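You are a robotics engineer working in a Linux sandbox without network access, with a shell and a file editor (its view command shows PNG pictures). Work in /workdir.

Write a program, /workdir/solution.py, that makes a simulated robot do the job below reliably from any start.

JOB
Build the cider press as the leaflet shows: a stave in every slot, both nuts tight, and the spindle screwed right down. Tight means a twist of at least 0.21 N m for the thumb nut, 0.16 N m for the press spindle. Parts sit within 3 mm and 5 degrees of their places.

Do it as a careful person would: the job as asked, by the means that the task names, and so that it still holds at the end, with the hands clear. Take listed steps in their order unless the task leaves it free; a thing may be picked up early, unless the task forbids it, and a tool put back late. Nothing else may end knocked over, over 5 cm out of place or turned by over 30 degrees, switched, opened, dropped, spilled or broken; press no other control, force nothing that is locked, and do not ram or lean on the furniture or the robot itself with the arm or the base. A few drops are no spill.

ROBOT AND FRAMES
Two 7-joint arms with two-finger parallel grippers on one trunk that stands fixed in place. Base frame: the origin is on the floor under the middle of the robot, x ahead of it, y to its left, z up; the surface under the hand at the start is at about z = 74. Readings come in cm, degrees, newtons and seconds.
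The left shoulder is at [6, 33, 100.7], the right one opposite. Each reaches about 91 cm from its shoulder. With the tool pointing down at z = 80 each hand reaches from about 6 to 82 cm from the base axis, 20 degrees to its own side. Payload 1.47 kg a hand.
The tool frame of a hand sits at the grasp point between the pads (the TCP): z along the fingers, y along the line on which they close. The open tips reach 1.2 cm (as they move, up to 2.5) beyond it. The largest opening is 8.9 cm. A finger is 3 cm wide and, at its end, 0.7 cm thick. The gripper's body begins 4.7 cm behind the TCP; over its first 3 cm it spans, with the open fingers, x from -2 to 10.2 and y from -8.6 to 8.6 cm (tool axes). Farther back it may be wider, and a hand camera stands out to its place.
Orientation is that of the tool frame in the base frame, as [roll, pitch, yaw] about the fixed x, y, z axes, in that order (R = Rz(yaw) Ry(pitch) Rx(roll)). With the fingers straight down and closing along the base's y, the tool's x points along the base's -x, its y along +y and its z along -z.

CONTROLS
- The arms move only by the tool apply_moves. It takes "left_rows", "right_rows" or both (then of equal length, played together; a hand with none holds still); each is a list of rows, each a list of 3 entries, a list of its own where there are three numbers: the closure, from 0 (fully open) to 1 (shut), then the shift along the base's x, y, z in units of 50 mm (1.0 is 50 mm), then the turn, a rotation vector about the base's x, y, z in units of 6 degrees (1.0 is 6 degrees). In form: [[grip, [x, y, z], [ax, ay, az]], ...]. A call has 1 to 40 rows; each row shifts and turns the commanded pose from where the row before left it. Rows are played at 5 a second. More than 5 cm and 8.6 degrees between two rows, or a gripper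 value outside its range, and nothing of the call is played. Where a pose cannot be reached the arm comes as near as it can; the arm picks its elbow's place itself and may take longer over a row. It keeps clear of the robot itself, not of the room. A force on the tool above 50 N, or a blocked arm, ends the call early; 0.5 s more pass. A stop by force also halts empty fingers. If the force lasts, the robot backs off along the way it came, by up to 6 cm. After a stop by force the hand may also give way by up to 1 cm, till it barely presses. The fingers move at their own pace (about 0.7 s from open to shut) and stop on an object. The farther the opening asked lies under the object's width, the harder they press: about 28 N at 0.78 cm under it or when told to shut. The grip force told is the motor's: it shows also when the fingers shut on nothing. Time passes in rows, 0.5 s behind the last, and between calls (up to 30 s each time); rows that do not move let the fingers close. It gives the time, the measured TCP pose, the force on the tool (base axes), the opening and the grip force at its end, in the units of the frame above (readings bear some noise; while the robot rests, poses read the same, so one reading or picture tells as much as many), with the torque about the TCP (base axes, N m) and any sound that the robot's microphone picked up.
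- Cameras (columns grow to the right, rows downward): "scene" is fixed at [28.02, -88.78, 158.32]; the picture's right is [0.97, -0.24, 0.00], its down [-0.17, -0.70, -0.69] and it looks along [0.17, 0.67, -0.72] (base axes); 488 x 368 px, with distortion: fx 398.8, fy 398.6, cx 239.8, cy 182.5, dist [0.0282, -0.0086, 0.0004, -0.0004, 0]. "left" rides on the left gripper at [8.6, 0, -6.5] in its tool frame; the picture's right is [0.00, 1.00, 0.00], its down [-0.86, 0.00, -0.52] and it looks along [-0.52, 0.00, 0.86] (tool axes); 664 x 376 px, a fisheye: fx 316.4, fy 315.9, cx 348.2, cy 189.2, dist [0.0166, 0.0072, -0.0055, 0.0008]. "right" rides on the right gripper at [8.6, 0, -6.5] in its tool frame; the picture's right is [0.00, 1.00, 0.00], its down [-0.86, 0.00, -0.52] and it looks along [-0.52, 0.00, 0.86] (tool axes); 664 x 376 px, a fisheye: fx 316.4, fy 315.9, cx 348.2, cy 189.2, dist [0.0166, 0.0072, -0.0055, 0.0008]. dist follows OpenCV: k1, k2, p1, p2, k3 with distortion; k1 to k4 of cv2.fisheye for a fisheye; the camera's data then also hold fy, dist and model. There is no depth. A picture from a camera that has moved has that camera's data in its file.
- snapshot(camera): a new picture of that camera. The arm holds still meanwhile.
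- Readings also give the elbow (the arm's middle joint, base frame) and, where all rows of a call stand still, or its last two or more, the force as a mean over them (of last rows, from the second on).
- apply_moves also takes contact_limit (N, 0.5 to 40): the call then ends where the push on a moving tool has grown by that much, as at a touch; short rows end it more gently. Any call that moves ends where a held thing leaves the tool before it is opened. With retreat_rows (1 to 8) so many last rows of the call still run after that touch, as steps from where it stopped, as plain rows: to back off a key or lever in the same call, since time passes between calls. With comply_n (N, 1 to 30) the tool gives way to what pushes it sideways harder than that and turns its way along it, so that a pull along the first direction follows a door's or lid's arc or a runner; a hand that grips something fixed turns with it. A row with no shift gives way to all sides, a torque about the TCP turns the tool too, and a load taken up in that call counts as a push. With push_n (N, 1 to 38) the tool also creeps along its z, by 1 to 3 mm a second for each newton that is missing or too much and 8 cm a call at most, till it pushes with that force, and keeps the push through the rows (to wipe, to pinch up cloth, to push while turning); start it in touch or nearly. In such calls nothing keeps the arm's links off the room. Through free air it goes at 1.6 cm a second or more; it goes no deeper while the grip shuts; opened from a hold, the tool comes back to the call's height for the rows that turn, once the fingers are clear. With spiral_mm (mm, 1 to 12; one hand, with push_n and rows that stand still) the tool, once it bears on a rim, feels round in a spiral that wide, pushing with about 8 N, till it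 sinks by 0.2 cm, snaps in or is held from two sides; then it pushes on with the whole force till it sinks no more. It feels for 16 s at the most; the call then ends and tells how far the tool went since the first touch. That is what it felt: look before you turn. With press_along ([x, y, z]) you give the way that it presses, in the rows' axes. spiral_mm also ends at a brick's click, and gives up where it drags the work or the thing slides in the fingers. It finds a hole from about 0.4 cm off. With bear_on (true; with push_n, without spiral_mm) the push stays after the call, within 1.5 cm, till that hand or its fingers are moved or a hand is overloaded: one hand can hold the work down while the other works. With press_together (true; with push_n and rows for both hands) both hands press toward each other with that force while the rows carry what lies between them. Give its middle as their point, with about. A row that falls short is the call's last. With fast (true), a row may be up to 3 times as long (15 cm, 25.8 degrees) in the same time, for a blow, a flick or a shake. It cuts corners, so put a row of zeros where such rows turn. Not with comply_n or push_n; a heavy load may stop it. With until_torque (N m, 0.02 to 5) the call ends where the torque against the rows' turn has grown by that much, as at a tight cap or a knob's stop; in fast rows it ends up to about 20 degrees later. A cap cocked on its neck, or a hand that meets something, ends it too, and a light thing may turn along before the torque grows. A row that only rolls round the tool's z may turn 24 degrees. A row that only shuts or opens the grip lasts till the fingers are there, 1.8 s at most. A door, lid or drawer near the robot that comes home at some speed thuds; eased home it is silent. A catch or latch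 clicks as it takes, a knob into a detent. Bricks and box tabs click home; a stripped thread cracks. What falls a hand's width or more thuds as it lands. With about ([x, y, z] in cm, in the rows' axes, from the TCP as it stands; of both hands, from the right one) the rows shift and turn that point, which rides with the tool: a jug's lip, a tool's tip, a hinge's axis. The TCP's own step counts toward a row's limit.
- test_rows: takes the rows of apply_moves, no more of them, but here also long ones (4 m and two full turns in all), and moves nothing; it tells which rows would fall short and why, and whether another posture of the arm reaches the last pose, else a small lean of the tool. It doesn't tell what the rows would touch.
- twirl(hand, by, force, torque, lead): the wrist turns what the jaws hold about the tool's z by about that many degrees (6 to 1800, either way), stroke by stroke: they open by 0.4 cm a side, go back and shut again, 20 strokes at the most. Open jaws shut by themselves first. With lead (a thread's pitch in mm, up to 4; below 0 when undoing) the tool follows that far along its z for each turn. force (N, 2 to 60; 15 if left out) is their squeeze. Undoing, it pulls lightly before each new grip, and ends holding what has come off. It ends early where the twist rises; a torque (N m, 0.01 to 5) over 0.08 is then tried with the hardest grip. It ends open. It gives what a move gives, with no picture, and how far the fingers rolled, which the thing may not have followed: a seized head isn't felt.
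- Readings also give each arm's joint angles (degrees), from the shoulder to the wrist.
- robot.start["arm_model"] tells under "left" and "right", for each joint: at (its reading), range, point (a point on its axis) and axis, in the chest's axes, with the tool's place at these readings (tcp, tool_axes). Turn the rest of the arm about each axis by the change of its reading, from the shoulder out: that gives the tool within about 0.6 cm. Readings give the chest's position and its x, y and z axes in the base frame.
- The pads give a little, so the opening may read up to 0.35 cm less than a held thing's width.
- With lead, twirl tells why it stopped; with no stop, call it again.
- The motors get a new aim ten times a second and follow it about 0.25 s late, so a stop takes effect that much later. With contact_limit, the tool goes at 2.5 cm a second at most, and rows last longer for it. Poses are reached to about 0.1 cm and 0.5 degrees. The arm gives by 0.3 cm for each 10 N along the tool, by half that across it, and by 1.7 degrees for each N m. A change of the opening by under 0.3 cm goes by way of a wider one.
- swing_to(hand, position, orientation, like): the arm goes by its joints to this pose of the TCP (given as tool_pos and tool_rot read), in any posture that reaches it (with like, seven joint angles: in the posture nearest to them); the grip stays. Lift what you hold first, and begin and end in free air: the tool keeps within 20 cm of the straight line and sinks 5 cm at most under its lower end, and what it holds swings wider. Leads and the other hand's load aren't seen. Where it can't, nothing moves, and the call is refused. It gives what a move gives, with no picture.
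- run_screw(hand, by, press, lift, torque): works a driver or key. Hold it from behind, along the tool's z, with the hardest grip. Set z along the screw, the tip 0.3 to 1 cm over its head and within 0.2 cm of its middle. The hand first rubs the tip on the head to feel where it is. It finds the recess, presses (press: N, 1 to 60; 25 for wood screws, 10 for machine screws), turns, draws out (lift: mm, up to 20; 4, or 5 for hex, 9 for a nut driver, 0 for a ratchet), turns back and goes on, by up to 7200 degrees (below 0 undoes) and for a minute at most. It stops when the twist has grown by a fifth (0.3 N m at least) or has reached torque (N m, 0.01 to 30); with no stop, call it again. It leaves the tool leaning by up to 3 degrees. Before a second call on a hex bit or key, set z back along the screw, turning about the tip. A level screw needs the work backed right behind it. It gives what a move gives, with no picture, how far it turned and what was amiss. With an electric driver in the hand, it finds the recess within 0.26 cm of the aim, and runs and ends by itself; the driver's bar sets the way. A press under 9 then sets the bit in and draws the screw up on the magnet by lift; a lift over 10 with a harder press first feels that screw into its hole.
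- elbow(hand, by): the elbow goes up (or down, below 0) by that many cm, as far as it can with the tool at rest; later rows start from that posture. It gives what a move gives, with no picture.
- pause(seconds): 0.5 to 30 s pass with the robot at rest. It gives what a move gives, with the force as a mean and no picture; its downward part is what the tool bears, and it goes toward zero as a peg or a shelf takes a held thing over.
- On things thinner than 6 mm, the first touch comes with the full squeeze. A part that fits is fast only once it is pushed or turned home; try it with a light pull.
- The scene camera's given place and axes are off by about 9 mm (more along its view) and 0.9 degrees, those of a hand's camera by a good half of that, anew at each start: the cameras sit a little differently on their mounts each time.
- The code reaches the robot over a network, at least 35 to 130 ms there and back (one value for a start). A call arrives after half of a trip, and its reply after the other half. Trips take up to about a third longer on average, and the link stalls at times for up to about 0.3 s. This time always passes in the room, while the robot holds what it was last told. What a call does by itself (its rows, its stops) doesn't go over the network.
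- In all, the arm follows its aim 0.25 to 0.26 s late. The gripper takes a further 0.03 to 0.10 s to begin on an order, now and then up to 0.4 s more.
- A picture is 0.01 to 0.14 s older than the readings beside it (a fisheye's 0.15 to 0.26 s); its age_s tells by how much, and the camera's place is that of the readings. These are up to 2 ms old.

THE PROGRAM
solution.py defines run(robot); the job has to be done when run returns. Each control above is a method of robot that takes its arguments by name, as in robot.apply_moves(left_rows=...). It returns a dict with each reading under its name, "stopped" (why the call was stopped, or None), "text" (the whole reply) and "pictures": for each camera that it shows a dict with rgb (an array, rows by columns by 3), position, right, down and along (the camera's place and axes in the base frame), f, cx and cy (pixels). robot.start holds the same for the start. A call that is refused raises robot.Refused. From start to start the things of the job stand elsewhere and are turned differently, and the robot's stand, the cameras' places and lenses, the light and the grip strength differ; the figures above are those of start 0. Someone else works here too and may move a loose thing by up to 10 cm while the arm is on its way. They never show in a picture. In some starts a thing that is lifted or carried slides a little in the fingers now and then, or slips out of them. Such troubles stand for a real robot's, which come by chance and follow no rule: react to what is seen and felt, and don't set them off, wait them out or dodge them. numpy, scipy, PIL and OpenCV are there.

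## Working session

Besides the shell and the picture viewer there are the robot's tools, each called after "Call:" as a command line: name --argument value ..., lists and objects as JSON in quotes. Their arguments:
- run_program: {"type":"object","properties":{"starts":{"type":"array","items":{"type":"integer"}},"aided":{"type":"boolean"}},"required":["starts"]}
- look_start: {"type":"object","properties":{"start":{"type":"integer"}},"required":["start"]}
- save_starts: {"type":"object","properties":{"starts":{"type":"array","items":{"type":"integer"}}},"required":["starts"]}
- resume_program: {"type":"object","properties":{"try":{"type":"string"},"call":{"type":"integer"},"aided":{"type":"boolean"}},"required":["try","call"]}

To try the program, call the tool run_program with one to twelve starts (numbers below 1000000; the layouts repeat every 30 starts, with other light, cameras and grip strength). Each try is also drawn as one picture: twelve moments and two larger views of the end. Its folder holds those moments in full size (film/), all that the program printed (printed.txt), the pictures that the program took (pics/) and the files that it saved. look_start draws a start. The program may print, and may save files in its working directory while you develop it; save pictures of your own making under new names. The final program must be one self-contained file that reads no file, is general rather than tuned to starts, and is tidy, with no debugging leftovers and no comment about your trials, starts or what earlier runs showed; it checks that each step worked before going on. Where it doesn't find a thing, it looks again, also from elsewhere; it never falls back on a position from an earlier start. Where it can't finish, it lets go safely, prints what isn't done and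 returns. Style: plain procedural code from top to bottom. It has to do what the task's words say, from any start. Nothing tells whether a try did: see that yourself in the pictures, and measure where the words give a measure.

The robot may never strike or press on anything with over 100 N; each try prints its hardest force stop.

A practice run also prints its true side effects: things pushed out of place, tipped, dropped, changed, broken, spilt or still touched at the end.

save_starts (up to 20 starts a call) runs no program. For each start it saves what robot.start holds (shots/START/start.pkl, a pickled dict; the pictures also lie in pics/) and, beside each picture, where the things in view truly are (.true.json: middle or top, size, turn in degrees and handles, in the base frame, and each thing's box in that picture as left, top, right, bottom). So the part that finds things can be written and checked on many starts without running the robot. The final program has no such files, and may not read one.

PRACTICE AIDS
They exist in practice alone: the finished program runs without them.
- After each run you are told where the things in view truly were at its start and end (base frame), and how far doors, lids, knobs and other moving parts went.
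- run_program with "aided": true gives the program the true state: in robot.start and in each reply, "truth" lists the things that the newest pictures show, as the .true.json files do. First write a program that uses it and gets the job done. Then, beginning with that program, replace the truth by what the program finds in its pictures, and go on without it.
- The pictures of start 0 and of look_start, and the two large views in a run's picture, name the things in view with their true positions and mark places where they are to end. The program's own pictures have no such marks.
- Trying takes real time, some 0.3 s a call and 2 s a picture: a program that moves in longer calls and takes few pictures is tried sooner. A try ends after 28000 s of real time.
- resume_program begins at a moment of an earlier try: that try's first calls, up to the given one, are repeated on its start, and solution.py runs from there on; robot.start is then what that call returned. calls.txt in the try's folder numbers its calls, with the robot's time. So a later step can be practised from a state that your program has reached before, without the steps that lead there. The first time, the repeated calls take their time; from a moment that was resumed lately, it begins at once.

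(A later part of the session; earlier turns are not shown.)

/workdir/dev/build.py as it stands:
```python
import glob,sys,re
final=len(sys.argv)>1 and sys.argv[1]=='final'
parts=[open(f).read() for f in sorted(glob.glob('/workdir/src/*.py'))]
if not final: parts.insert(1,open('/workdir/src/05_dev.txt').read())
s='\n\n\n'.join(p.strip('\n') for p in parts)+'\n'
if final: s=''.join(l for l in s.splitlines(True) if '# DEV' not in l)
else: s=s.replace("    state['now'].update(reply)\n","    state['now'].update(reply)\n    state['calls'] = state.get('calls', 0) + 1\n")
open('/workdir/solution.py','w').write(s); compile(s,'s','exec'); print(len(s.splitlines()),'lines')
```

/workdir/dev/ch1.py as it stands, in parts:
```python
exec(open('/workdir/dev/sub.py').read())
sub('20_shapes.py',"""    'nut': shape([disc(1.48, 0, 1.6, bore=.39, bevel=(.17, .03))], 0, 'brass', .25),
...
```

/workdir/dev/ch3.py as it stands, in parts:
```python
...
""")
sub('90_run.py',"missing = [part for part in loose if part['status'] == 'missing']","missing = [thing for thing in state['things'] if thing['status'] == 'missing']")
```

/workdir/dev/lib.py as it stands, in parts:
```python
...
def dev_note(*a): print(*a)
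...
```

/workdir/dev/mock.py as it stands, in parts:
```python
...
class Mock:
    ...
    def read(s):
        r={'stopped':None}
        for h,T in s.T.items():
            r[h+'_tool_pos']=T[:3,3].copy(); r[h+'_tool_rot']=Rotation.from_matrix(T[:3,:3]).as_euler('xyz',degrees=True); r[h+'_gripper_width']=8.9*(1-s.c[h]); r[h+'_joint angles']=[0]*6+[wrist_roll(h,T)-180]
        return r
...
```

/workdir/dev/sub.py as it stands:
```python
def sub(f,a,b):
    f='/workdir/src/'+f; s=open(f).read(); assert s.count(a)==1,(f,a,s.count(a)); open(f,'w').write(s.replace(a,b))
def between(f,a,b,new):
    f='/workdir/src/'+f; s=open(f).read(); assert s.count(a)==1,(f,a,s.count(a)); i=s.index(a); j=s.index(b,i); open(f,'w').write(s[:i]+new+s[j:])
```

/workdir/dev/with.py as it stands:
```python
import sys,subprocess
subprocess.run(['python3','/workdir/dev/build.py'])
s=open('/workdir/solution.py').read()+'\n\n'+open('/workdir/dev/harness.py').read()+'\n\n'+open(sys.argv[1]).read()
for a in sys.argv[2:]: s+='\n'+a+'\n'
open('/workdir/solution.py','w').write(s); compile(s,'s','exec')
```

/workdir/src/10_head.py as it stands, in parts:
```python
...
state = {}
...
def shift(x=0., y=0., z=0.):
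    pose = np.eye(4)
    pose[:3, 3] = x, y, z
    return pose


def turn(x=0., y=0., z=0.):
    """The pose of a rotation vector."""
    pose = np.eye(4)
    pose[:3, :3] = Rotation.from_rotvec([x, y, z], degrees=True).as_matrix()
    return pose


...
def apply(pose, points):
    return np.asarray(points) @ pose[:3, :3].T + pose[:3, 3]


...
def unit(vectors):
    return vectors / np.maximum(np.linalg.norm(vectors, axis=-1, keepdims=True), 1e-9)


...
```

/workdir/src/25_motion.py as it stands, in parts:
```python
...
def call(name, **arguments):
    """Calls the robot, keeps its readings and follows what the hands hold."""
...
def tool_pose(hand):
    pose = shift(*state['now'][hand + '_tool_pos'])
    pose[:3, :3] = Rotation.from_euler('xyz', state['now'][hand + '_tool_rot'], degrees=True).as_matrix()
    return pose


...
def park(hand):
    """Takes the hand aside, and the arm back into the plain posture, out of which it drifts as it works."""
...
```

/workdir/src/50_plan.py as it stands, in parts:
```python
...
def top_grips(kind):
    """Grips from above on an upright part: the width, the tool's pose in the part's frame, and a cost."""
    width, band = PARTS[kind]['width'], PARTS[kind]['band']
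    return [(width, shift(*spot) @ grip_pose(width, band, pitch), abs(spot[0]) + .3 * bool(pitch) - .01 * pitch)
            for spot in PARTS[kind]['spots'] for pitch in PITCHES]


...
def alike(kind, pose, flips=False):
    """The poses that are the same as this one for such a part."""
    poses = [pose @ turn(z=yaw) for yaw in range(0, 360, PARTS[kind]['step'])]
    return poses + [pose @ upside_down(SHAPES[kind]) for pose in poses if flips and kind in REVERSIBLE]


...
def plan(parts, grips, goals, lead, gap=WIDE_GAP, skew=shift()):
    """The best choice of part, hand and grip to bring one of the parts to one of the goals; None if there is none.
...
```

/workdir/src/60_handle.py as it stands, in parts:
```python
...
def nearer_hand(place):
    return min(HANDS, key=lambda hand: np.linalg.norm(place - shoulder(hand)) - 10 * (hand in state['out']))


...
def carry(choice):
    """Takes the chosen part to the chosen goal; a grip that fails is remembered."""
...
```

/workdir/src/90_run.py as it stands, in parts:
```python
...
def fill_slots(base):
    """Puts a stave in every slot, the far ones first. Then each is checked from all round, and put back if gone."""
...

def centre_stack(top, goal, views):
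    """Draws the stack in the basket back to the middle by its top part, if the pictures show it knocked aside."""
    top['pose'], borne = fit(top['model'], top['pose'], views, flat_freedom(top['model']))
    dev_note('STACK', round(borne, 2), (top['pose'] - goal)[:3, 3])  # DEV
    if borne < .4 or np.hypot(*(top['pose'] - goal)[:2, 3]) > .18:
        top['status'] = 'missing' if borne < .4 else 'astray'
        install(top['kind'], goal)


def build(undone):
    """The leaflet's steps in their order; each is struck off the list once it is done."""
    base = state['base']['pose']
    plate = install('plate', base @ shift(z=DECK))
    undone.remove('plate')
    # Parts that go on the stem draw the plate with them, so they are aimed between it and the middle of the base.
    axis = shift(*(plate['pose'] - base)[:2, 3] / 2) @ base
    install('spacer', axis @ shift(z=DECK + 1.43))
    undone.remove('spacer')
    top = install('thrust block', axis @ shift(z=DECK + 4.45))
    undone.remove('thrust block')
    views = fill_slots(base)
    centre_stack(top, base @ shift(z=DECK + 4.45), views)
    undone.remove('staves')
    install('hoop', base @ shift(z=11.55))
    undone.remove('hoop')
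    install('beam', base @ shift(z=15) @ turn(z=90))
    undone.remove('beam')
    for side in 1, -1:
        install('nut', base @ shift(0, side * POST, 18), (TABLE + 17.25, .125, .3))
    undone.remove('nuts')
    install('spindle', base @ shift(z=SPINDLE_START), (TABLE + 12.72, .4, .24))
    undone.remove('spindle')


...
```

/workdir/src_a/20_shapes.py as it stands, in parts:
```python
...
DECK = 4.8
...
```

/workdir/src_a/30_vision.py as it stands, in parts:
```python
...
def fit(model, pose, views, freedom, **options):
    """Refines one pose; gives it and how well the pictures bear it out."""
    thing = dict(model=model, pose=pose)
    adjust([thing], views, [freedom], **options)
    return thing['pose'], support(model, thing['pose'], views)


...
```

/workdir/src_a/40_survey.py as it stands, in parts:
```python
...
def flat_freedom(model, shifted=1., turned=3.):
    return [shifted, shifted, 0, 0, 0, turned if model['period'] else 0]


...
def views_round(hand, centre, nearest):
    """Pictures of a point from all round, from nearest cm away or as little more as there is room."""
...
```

```bash
cd /workdir && python3 - <<'EOF'
exec(open('dev/sub.py').read())
between('90_run.py', 'def centre_stack(', 'def build(', '''def centre_stack(spacer, top, views):
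    """Draws the parts in the basket back to the middle by the top one, if the pictures show them knocked aside."""
    middle = state['base']['pose'][:2, 3]
    spacer['pose'] = fit(spacer['model'], spacer['pose'], views, flat_freedom(spacer['model']))[0]
    top['pose'], borne = fit(top['model'], top['pose'], views, flat_freedom(top['model']))
    offset = max(spacer['pose'][:2, 3] - middle, top['pose'][:2, 3] - middle, key=np.linalg.norm)
    dev_note('STACK', round(borne, 2), spacer['pose'][:2, 3] - middle, top['pose'][:2, 3] - middle)  # DEV
    if borne < .4 or np.linalg.norm(offset) > .21:
        top['status'] = 'missing' if borne < .4 else 'astray'
        # It goes a little past the middle, to take up the play on the stem.
        install(top['kind'], shift(*(middle - .07 * unit(offset)), top['pose'][2, 3]))


''')
sub('90_run.py', "    install('spacer', axis @", "    spacer = install('spacer', axis @")
sub('90_run.py', "    views = fill_slots(base)\n    centre_stack(top, base @ shift(z=DECK + 4.45), views)\n", "    views = fill_slots(base)\n    centre_stack(spacer, top, views)\n")
EOF
cat > dev/stack2.py <<'EOF'
_survey, _centre, _install = survey, centre_stack, install
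def survey():
    park('left')
    pose = tool_pose('left')
    for like in np.linspace([-25, 14, 0, 74, 0, 92, 0], [104.3, -37.1, -96.6, 70.5, -37.8, 101.8, 22.5], 5)[1:]:
        try:
            call('swing_to', hand='left', position=pose[:3, 3].tolist(), like=like.tolist(), orientation=Rotation.from_matrix(pose[:3, :3]).as_euler('xyz', degrees=True).tolist())
        except Refusal as e: dev_note('TWIST refused', e)
        dev_note('TWIST', state['now']['left_joint angles'])
    park('left')
    dev_note('TWIST undone', state['now']['left_joint angles'])
    _survey()
def centre_stack(spacer, top, views):
    base = state['base']['pose']
    _centre(spacer, top, views)
    top['status'] = 'astray'
    a = np.random.default_rng(int(abs(sum(state['robot'].start['left_joint angles']) * 10))).uniform(0, 360)
    dev_note('STACK push aside', a)
    choice = plan([top], top_grips('thrust block'), alike('thrust block', shift(*.36 * turn(z=a)[:2, 0]) @ base @ shift(z=DECK + 4.45)), 1.7)
    try: carry(choice)
    except Exception as e: dev_note('STACK push failed', repr(e))
    for _ in range(2):
        top['status'] = 'installed'
        _centre(spacer, top, views_round(nearer_hand(base[:3, 3]), apply(base, [0, 0, 10]), 24))
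def install(kind, goal, thread=None):
    if kind in ('beam', 'nut', 'spindle'): return
    part = _install(kind, goal, thread)
    if kind == 'hoop':
        dev_note('HOOP push aside')
        part['status'] = 'astray'
        try: carry(plan([part], top_grips('hoop'), alike('hoop', shift(.17, .17) @ goal), 1.05))
        except Exception as e: dev_note('HOOP push failed', repr(e))
        part['status'] = 'missing'
        _install(kind, goal)
        dev_note('HOOP done')
    return part
def dev_side_view(): pass
EOF
python3 dev/with.py dev/stack2.py; for d in runs/03[123]_*; do echo -n "$(( ${d##*start} % 30 )):"; grep -o "('base', array(\[[^]]*" $d/log.txt | head -1 | cut -c17-; done | sort -n | uniq | tr '\n' ' '
```

```text
1739 lines
0: 53.5 , -10.  ,   0.01 0: 53.5 , -10.01,  -0.01 1:58.5 ,  4.99, -0.04 2: 48.5 , -10.01,   0.02 2: 48.5 , -10.01,   0.04 3: 48.5 , -10.  ,  -0.01 4:58.51, -5.  ,  0.   5: 53.5 , -10.  ,   0.07 7:48.49,  5.  ,  0.06 8: 63.5 , -10.  ,  -0.03 9:48.5 , -0.01,  0.04 10:63.5 ,  4.99, -0.04 11:53.51,  4.99,  0.01 11:53.51,  4.99,  0.06 13: 53.5 , -15.01,   0.04 15: 53.5 , -15.01,   0.03 17: 53.5 , -15.01,  -0.01 18:43.5 , -5.01,  0.04 19:63.49,  4.99, -0.02 20:63.5 , -5.02,  0.   21:48.5 , -0.01,  0.05 21:48.5 , -0.01, -0.   22:63.5 , -5.01,  0.02 23:48.5 , -0.01, -0.   24:48.5 , -5.01,  0.03 25:26:53.51, -0.  ,  0.06 25:53.5 , -5.  ,  0.07 26:27:48.5 , -0.01, -0.02 26:53.5 , -0.01,  0.01 28:58.5 , -0.01,  0.04 28:58.5 , -0.01,  0.05 29:43.5 ,  0.  ,  0.04 29:43.51, -0.  ,  0.06 
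```

Call:
run_program --starts '[428,430,408,420]'

```text
start 428: the program ran to its end; ended at 1005 s after 555 calls; force stops 0; side effects: none; picture: runs/040_start428/film.png
truly, at the start (base frame, cm): oak stave middle [50.5, 20.9, 79.8], turned -122.0 degrees; oak stave middle [48.4, 17.5, 79.8], turned -122.0 degrees; oak stave middle [46.3, 14.1, 79.8], turned -122.0 degrees; oak stave middle [55.5, 17.9, 79.8], turned -122.0 degrees; oak stave middle [53.4, 14.5, 79.8], turned -122.0 degrees; oak stave middle [51.2, 11.1, 79.8], turned -122.0 degrees; oak stave middle [44.7, -23.3, 79.8], turned -91.0 degrees; oak stave middle [44.6, -27.3, 79.8], turned -91.0 degrees; oak stave middle [44.5, -31.3, 79.8], turned -91.0 degrees; oak stave middle [50.4, -23.4, 79.8], turned -91.0 degrees; oak stave middle [50.4, -27.4, 79.8], turned -91.0 degrees; oak stave middle [50.3, -31.4, 79.8], turned -91.0 degrees; pressing plate middle [65.0, -31.9, 77.0], turned -117.0 degrees; spacer block middle [51.6, -48.7, 75.5], turned -156.0 degrees; iron thrust block middle [62.1, -59.0, 75.6], turned 40.0 degrees; basket hoop middle [69.3, 9.6, 75.0], turned -92.0 degrees
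truly, at the end (base frame, cm): oak stave middle [57.5, -10.0, 81.8], turned 90.0 degrees; oak stave middle [58.3, -7.0, 81.8], turned 60.0 degrees; oak stave middle [63.5, -4.0, 81.8], turned 180.0 degrees; oak stave middle [60.5, -4.8, 81.8], turned 30.0 degrees; oak stave middle [66.5, -4.9, 81.8], turned 150.0 degrees; oak stave middle [68.7, -7.0, 81.8], turned 120.0 degrees; oak stave middle [66.5, -15.2, 81.8], turned -150.0 degrees; oak stave middle [60.5, -15.2, 81.8], turned -30.0 degrees; oak stave middle [58.3, -13.1, 81.8], turned -60.0 degrees; oak stave middle [69.5, -10.0, 81.8], turned 90.0 degrees; oak stave middle [68.7, -13.0, 81.8], turned -120.0 degrees; oak stave middle [63.5, -15.9, 81.8], turned -180.0 degrees; pressing plate middle [63.5, -9.9, 81.8], turned -102.0 degrees; spacer block middle [63.5, -9.9, 81.7], turned -111.0 degrees; iron thrust block middle [63.6, -9.9, 84.8], turned 85.0 degrees; basket hoop middle [63.4, -9.9, 86.6], turned -60.0 degrees
The press is built.

start 430: the program ran to its end; ended at 1341 s after 737 calls; force stops 0; side effects: none; picture: runs/040_start430/film.png
truly, at the start (base frame, cm): oak stave middle [56.6, 35.1, 79.8], turned -117.0 degrees; oak stave middle [54.8, 31.5, 79.8], turned -117.0 degrees; oak stave middle [53.0, 28.0, 79.8], turned -117.0 degrees; oak stave middle [61.8, 32.5, 79.8], turned -117.0 degrees; oak stave middle [60.0, 28.9, 79.8], turned -117.0 degrees; oak stave middle [58.1, 25.3, 79.8], turned -117.0 degrees; oak stave middle [52.7, -8.7, 79.8], turned -114.0 degrees; oak stave middle [51.0, -12.3, 79.8], turned -114.0 degrees; oak stave middle [49.4, -16.0, 79.8], turned -114.0 degrees; oak stave middle [58.0, -11.0, 79.8], turned -114.0 degrees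; oak stave middle [56.4, -14.7, 79.8], turned -114.0 degrees; oak stave middle [54.8, -18.3, 79.8], turned -114.0 degrees; pressing plate middle [79.2, 9.6, 77.0], turned 106.0 degrees; spacer block middle [80.4, -3.5, 75.5], turned -155.0 degrees; iron thrust block middle [61.8, -31.7, 75.6], turned 149.0 degrees; basket hoop middle [78.3, 26.5, 75.0], turned 93.0 degrees
truly, at the end (base frame, cm): oak stave middle [58.3, 8.0, 81.8], turned 60.0 degrees; oak stave middle [60.5, 10.2, 81.8], turned 30.0 degrees; oak stave middle [63.5, 11.0, 81.8], turned 180.0 degrees; oak stave middle [66.5, 10.2, 81.8], turned 150.0 degrees; oak stave middle [68.7, 8.0, 81.8], turned 120.0 degrees; oak stave middle [69.5, 5.0, 81.8], turned -90.0 degrees; oak stave middle [68.7, 2.0, 81.8], turned -120.0 degrees; oak stave middle [66.5, -0.2, 81.8], turned -150.0 degrees; oak stave middle [60.5, -0.2, 81.8], turned -30.0 degrees; oak stave middle [57.5, 5.0, 81.8], turned 90.0 degrees; oak stave middle [58.3, 2.0, 81.8], turned 120.0 degrees; oak stave middle [63.5, -1.0, 81.8], turned 180.0 degrees; pressing plate middle [63.4, 4.9, 81.8], turned 82.0 degrees; spacer block middle [63.4, 4.9, 81.7], turned 142.0 degrees; iron thrust block middle [63.4, 5.0, 84.8], turned 179.0 degrees; basket hoop middle [63.5, 5.1, 86.6], turned 3.0 degrees
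Trying again, as the hoop has slipped out of the fingers.
The press is built.

start 408: the program ran to its end; ended at 1063 s after 581 calls; force stops 0; side effects: none; picture: runs/040_start408/film.png
truly, at the start (base frame, cm): oak stave middle [32.8, 22.4, 79.8], turned -73.0 degrees; oak stave middle [34.0, 18.6, 79.8], turned -73.0 degrees; oak stave middle [35.2, 14.8, 79.8], turned -73.0 degrees; oak stave middle [38.3, 24.1, 79.8], turned -73.0 degrees; oak stave middle [39.5, 20.3, 79.8], turned -73.0 degrees; oak stave middle [40.7, 16.5, 79.8], turned -73.0 degrees; oak stave middle [27.8, -25.6, 79.8], turned -78.0 degrees; oak stave middle [28.6, -29.5, 79.8], turned -78.0 degrees; oak stave middle [29.4, -33.5, 79.8], turned -78.0 degrees; oak stave middle [33.5, -24.5, 79.8], turned -78.0 degrees; oak stave middle [34.3, -28.4, 79.8], turned -78.0 degrees; oak stave middle [35.1, -32.3, 79.8], turned -78.0 degrees; pressing plate middle [27.3, -4.7, 77.1], turned -106.0 degrees; spacer block middle [47.6, -30.3, 75.5], turned -33.0 degrees; iron thrust block middle [53.3, -18.7, 75.6], turned 155.0 degrees; basket hoop middle [55.8, 20.6, 75.0], turned -83.0 degrees
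truly, at the end (base frame, cm): oak stave middle [43.5, -11.0, 81.8], turned 180.0 degrees; oak stave middle [46.5, -10.2, 81.8], turned -150.0 degrees; oak stave middle [48.7, -8.0, 81.8], turned -120.0 degrees; oak stave middle [46.5, 0.2, 81.8], turned 150.0 degrees; oak stave middle [48.7, -2.0, 81.8], turned 120.0 degrees; oak stave middle [49.5, -5.0, 81.8], turned -90.0 degrees; oak stave middle [40.5, -10.2, 81.8], turned 150.0 degrees; oak stave middle [40.5, 0.2, 81.8], turned -150.0 degrees; oak stave middle [37.5, -5.0, 81.8], turned -89.0 degrees; oak stave middle [43.5, 1.0, 81.8], turned 0.0 degrees; oak stave middle [38.3, -8.0, 81.8], turned -60.0 degrees; oak stave middle [38.3, -2.0, 81.8], turned 60.0 degrees; pressing plate middle [43.6, -5.0, 81.8], turned -151.0 degrees; spacer block middle [43.6, -5.0, 81.7], turned 8.0 degrees; iron thrust block middle [43.5, -4.9, 84.8], turned -175.0 degrees; basket hoop middle [43.6, -4.9, 86.6], turned -114.0 degrees
The press is built.

start 420: the program ran to its end; ended at 1167 s after 636 calls; force stops 0; side effects: none; picture: runs/040_start420/film.png
truly, at the start (base frame, cm): oak stave middle [38.9, 17.7, 79.8], turned -78.0 degrees; oak stave middle [39.8, 13.8, 79.8], turned -78.0 degrees; oak stave middle [40.6, 9.9, 79.8], turned -78.0 degrees; oak stave middle [44.6, 19.0, 79.8], turned -78.0 degrees; oak stave middle [45.4, 15.0, 79.8], turned -78.0 degrees; oak stave middle [46.3, 11.1, 79.8], turned -78.0 degrees; oak stave middle [40.8, -30.4, 79.8], turned -83.0 degrees; oak stave middle [41.3, -34.3, 79.8], turned -83.0 degrees; oak stave middle [41.8, -38.3, 79.8], turned -83.0 degrees; oak stave middle [46.5, -29.6, 79.8], turned -83.0 degrees; oak stave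 middle [47.0, -33.6, 79.8], turned -83.0 degrees; oak stave middle [47.5, -37.6, 79.8], turned -83.0 degrees; pressing plate middle [49.9, -54.0, 77.0], turned -99.0 degrees; spacer block middle [56.7, -28.3, 75.5], turned 168.0 degrees; iron thrust block middle [34.8, -35.8, 75.6], turned -171.0 degrees; basket hoop middle [62.4, 14.9, 75.0], turned -119.0 degrees
truly, at the end (base frame, cm): oak stave middle [48.3, -7.0, 81.8], turned -120.0 degrees; oak stave middle [53.5, -4.0, 81.8], turned -180.0 degrees; oak stave middle [58.7, -7.0, 81.8], turned 120.0 degrees; oak stave middle [50.5, -4.8, 81.8], turned -150.0 degrees; oak stave middle [56.5, -4.8, 81.8], turned 150.0 degrees; oak stave middle [59.5, -10.0, 81.8], turned -90.0 degrees; oak stave middle [53.5, -16.0, 81.8], turned 0.0 degrees; oak stave middle [50.5, -15.2, 81.8], turned 150.0 degrees; oak stave middle [47.5, -10.0, 81.8], turned 90.0 degrees; oak stave middle [58.7, -13.0, 81.8], turned 60.0 degrees; oak stave middle [56.5, -15.2, 81.8], turned 30.0 degrees; oak stave middle [48.3, -13.0, 81.8], turned 120.0 degrees; pressing plate middle [53.5, -10.0, 81.8], turned -39.0 degrees; spacer block middle [53.5, -10.0, 81.7], turned -163.0 degrees; iron thrust block middle [53.5, -10.1, 84.8], turned -140.0 degrees; basket hoop middle [53.6, -9.9, 86.6], turned -161.0 degrees
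Trying again, as the fingers touched something on their way down to the hoop.
The press is built.
```

```bash
cd /workdir && for s in 428 430 408 420; do echo "== $s"; grep "TWIST undone\|TWIST refused" runs/040_start$s/log.txt; grep TWIST runs/040_start$s/log.txt | tail -2 | head -1; grep -v "picture\|candidate\|evidence\|joints\|deck\|park\|hunt" runs/040_start$s/log.txt | sed -n '/BASKET/,$p' | grep "STACK\|HOOP\|check\|MISHAP\|locate\|ease\|stopped\|PLAN" | cut -c1-130; ls -l --time-style=full-iso runs/040_start$s/v001.pkl runs/040_start$s/log.txt | cut -c30-80; done; nproc; uptime
```

```text
== 428
[13 26s] TWIST undone [-24.7, 15.0, -0.6, 72.8, 0.3, 92.3, -0.5]
[8 17s] TWIST [103.5, -36.9, -96.1, 70.9, -37.5, 101.6, 22.0]
[421 774s] STACK 0.81 [0.05 0.08] [0.08 0.06]
[421 774s] STACK push aside 167.07375927524777
[421 774s] PLAN thrust block right 1.0 3.75 1.6 lead 1.7 leans [0, 0] [  63.15   -9.93   83.25   -0.     -0.   -164.98]
[430 790s]    ease 0 [-0.08 -0.05  0.  ] [ 0. -0. -0.]
[433 794s] check thrust block 0.82 [ 0.11  0.1   0.    0.    0.   -0.  ]
[450 817s] STACK 0.8 [-0.21 -0.04] [-0.38 -0.06]
[450 817s] PLAN thrust block right 1.0 3.75 1.6 lead 1.7 leans [0, 0] [  63.57  -10.     83.25   -0.     -0.   -165.  ]
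[459 834s]    ease 0 [-0.    0.03 -0.  ] [ 0.1   0.03 -0.  ]
[462 838s] check thrust block 0.79 [ 0.02 -0.1   0.    0.    0.    0.  ]
[479 861s] STACK 0.81 [0.   0.09] [0.04 0.11]
[479 861s] PLAN hoop left 0.9 1.81 1.6 lead 1.05 leans [0, 0] [  63.5   -10.01   85.55   -0.     -0.   -149.98]
[499 899s]    ease 0 [-0.01 -0.06  0.02] [ 0.04  0.14 -0.02]
[500 903s] stopped 
[503 906s] check hoop 0.79 [-0.03 -0.07  0.    0.    0.    0.  ]
[503 906s] HOOP push aside
[503 906s] PLAN hoop left 1.1 1.81 1.6 lead 1.05 leans [0, 0] [63.67 -9.84 85.55  0.    0.   90.02]
[511 922s]    ease 0 [-0.01  0.03  0.  ] [-0.09  0.05  0.  ]
[514 926s] check hoop 0.77 [ 0.02  0.28  0.    0.    0.   -0.  ]
[535 965s] locate hoop 0.87 [63.4  -9.85 86.45] tilt 0.3
[535 965s] PLAN hoop right 1.4 1.81 1.6 lead 1.05 leans [0, 0] [  63.5   -10.01   85.55   -0.     -0.   -149.98]
[548 994s]    ease 0 [ 0.06 -0.03  0.02] [ 0.06  0.08 -0.  ]
[551 998s] check hoop 0.78 [ 0.03 -0.1   0.    0.    0.    0.  ]
[551 998s] HOOP done
74 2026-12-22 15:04:29.034379564 +0000 runs/040_sta
93 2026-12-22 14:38:47.712761312 +0000 runs/040_sta
== 430
[13 24s] TWIST undone [-24.5, 14.8, -0.7, 73.1, 0.1, 92.1, -0.2]
[8 16s] TWIST [103.9, -36.2, -97.2, 70.9, -36.8, 101.3, 21.9]
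[575 1074s] STACK 0.76 [ 0.18 -0.07] [ 0.12 -0.08]
[575 1074s] STACK push aside 321.2163012128563
[575 1074s] PLAN thrust block left 1.4 3.75 1.6 lead 1.7 leans [0, 0] [ 63.78   4.77  83.25   0.     0.   149.98]
[588 1101s]    ease 0 [ 0.08 -0.02  0.04] [ 0.09 -0.05 -0.  ]
[591 1104s] check thrust block 0.84 [ 0.    0.07  0.    0.    0.   -0.  ]
[608 1128s] STACK 0.83 [ 0.26 -0.24] [ 0.26 -0.3 ]
[608 1128s] PLAN thrust block left 1.0 3.75 1.6 lead 1.7 leans [0, 0] [ 63.46   5.05  83.25   0.     0.   150.  ]
[617 1145s]    ease 0 [-0.08 -0.06  0.02] [-0. -0. -0.]
[620 1149s] check thrust block 0.85 [ 0.06  0.12  0.    0.    0.   -0.  ]
[638 1175s] locate thrust block 0.84 [63.37  4.97 84.55] tilt 0.1
[654 1198s] STACK 0.81 [-0.   -0.14] [-0.15 -0.04]
[654 1198s] PLAN hoop left 0.6 1.81 1.6 lead 1.05 leans [0, 0] [ 63.5    5.    85.55   0.     0.   149.98]
[669 1225s] MISHAP the hoop has slipped out of the fingers
[687 1253s] locate hoop 0.94 [77.68 23.68 74.9 ] tilt 0.5
[687 1253s] PLAN hoop left 0.5 1.81 1.6 lead 1.05 leans [0, 0] [ 63.5    5.    85.55   0.     0.   149.98]
[700 1280s]    ease 0 [ 0.   -0.02  0.09] [ 0.14 -0.15 -0.38]
[701 1284s] stopped 
[704 1288s] check hoop 0.76 [ 0.04  0.02  0.    0.    0.   -0.  ]
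[704 1288s] HOOP push aside
[704 1288s] PLAN hoop left 1.0 1.81 1.6 lead 1.05 leans [0, 0] [ 63.67   5.17  85.55   0.     0.   149.98]
[712 1300s]    ease 0 [ 0.03 -0.03 -0.01] [-0.05 -0.09 -0.  ]
[715 1304s] check hoop 0.77 [ 0.11  0.11  0.    0.    0.   -0.  ]
[733 1329s] locate hoop 0.88 [63.49  5.13 86.45] tilt 0.4
[733 1329s] HOOP done
62 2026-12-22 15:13:56.782393921 +0000 runs/040_sta
93 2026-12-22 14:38:38.816706979 +0000 runs/040_sta
== 408
[13 23s] TWIST undone [-25.0, 15.0, 0.0, 72.7, -0.1, 92.4, -0.1]
[8 16s] TWIST [104.1, -37.2, -96.2, 70.5, -38.1, 102.1, 22.3]
[456 861s] STACK 0.83 [-0.01 -0.03] [0.03 0.03]
[456 861s] STACK push aside 333.2819970696487
[456 861s] PLAN thrust block left 1.0 3.75 1.6 lead 1.7 leans [0, 0] [ 43.82  -5.17  83.25   0.     0.   135.02]
[463 876s]    ease 0 [-0.04 -0.04  0.  ] [ 0.07 -0.07  0.  ]
[466 879s] check thrust block 0.87 [ 0.07  0.15  0.    0.    0.   -0.  ]
[483 903s] STACK 0.85 [ 0.12 -0.14] [ 0.2 -0.2]
[483 903s] PLAN thrust block left 1.0 3.75 1.6 lead 1.7 leans [0, 0] [ 43.45  -4.96  83.25   0.     0.   135.  ]
[491 919s]    ease 0 [ 0.03 -0.01  0.04] [ 0.07 -0.07  0.  ]
[494 922s] check thrust block 0.85 [-0.05 -0.06  0.    0.    0.    0.  ]
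[511 945s] STACK 0.82 [ 0.1  -0.01] [0.01 0.08]
[511 945s] PLAN hoop left 0.6 1.81 1.6 lead 1.05 leans [0, 0] [ 43.5   -5.01  85.55   0.     0.   150.02]
[527 972s]    ease 0 [ 0.02 -0.09  0.03] [0.01 0.22 0.18]
[528 976s] stopped 
[531 980s] check hoop 0.7 [-0.   -0.11  0.    0.    0.    0.  ]
[531 980s] HOOP push aside
[531 980s] PLAN hoop left 1.0 1.81 1.6 lead 1.05 leans [0, 0] [ 43.67  -4.84  85.55   0.     0.   120.02]
[540 994s]    ease 0 [-0.01  0.03 -0.  ] [-0.05  0.09 -0.1 ]
[543 997s] check hoop 0.74 [ 0.04  0.18  0.    0.    0.   -0.  ]
[561 1021s] locate hoop 0.83 [43.55 -4.85 86.47] tilt 0.1
[561 1021s] PLAN hoop right 1.4 1.81 1.6 lead 1.05 leans [0, 0] [  43.5    -5.01   85.55   -0.     -0.   -149.98]
[574 1051s]    ease 0 [ 0.03  0.04 -0.02] [0.06 0.13 0.  ]
[577 1055s] check hoop 0.77 [-0.07 -0.11  0.    0.    0.   -0.  ]
[577 1055s] HOOP done
95 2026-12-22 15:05:54.564650944 +0000 runs/040_sta
93 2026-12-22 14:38:38.777104713 +0000 runs/040_sta
== 420
[12 23s] TWIST undone [-24.1, 15.0, -1.2, 72.8, 0.1, 92.3, -0.2]
[7 15s] TWIST [104.4, -37.1, -96.6, 70.1, -37.7, 102.3, 22.0]
[430 809s] STACK 0.81 [-0.   -0.06] [0.04 0.02]
[430 809s] STACK push aside 82.95444648396992
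[430 809s] PLAN thrust block right 1.0 3.75 1.6 lead 1.7 leans [0, 0] [  53.54   -9.65   83.25   -0.     -0.   -150.01]
[437 825s]    ease 0 [-0.01  0.01  0.03] [-0.09 -0.05 -0.  ]
[440 828s] check thrust block 0.82 [ 0.03 -0.02  0.    0.    0.    0.  ]
[457 852s] STACK 0.81 [-0.03  0.17] [0.03 0.37]
[457 852s] PLAN thrust block right 1.0 3.75 1.6 lead 1.7 leans [0, 0] [  53.49  -10.08   83.25   -0.     -0.   -150.  ]
[464 868s]    ease 0 [-0.02 -0.02 -0.01] [0. 0. 0.]
[467 872s] check thrust block 0.85 [-0.01  0.03  0.    0.    0.    0.  ]
[484 895s] STACK 0.81 [-0.01 -0.  ] [ 0.   -0.08]
[484 895s] PLAN hoop right 0.6 1.81 1.6 lead 1.05 leans [0, 0] [  53.5   -10.01   85.55   -0.     -0.   -150.01]
[489 906s] stopped 
[489 906s] MISHAP the fingers touched something on their way down to the hoop
[510 942s] locate hoop 0.9 [63.52  5.63 74.96] tilt 0.2
[510 942s] PLAN hoop left 0.4 1.81 1.6 lead 1.05 leans [0, 0] [ 53.5  -10.01  85.55   0.     0.   149.99]
[523 972s]    ease 0 [0.13 0.07 0.01] [0.11 0.19 0.21]
[524 976s] stopped 
[527 979s] check hoop 0.79 [ 0.17 -0.08  0.    0.    0.   -0.  ]
[548 1014s] locate hoop 0.83 [53.35 -9.9  86.42] tilt 0.2
[548 1014s] PLAN hoop right 1.0 1.81 1.6 lead 1.05 leans [0, 0] [  53.5   -10.01   85.55   -0.     -0.   -150.01]
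[559 1039s]    ease 0 [ 0.01 -0.   -0.04] [-0.03 -0.15  0.2 ]
[560 1043s] stopped 
[563 1047s] check hoop 0.74 [-0.03  0.07  0.    0.    0.    0.  ]
[563 1047s] HOOP push aside
[563 1047s] PLAN hoop right 1.0 1.81 1.6 lead 1.05 leans [0, 0] [  53.67   -9.84   85.55   -0.     -0.   -150.01]
[573 1063s]    ease 0 [0.1  0.01 0.03] [-0.05  0.09 -0.  ]
[576 1067s] check hoop 0.84 [-0.07 -0.04  0.    0.    0.    0.  ]
[594 1092s] locate hoop 0.81 [53.7  -9.78 86.46] tilt 0.3
[594 1092s] PLAN hoop right 1.0 1.81 1.6 lead 1.05 leans [0, 0] [  53.5   -10.01   85.55   -0.     -0.   -150.01]
[601 1110s]    ease 0 [ 0.05 -0.01  0.03] [ 0.1  0.  -0.1]
[604 1113s] check hoop 0.81 [-0.16 -0.04  0.    0.    0.    0.  ]
[622 1137s] locate hoop 0.82 [53.62 -9.89 86.45] tilt 0.2
[622 1137s] PLAN hoop right 1.0 1.81 1.6 lead 1.05 leans [0, 0] [  53.5   -10.01   85.55   -0.     -0.   -150.01]
[629 1156s]    ease 0 [-0.02  0.04  0.01] [-0.14  0.04  0.  ]
[632 1159s] check hoop 0.76 [-0.07  0.03  0.    0.    0.    0.  ]
[632 1159s] HOOP done
43 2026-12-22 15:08:01.290384932 +0000 runs/040_sta
93 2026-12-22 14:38:36.256505109 +0000 runs/040_sta
2
 15:16:09 up  3:16,  0 users,  load average: 0.18, 0.09, 0.10
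```

```bash
cd /workdir && python3 dev/build.py final && python3 dev/lint.py | grep -v 'UNDEFINED top'; grep -n "dev_\|DEV\|pickle\|open(" solution.py | head
```

```text
1655 lines
unused top ['run']
long [] False False
```

```bash
cd /workdir && cp solution.py dev/final_b.py && rm -rf src_b && cp -r src src_b && ls runs | grep -E "start(41[2-9]|45[0-3])$"
```

```text
(no output)
```

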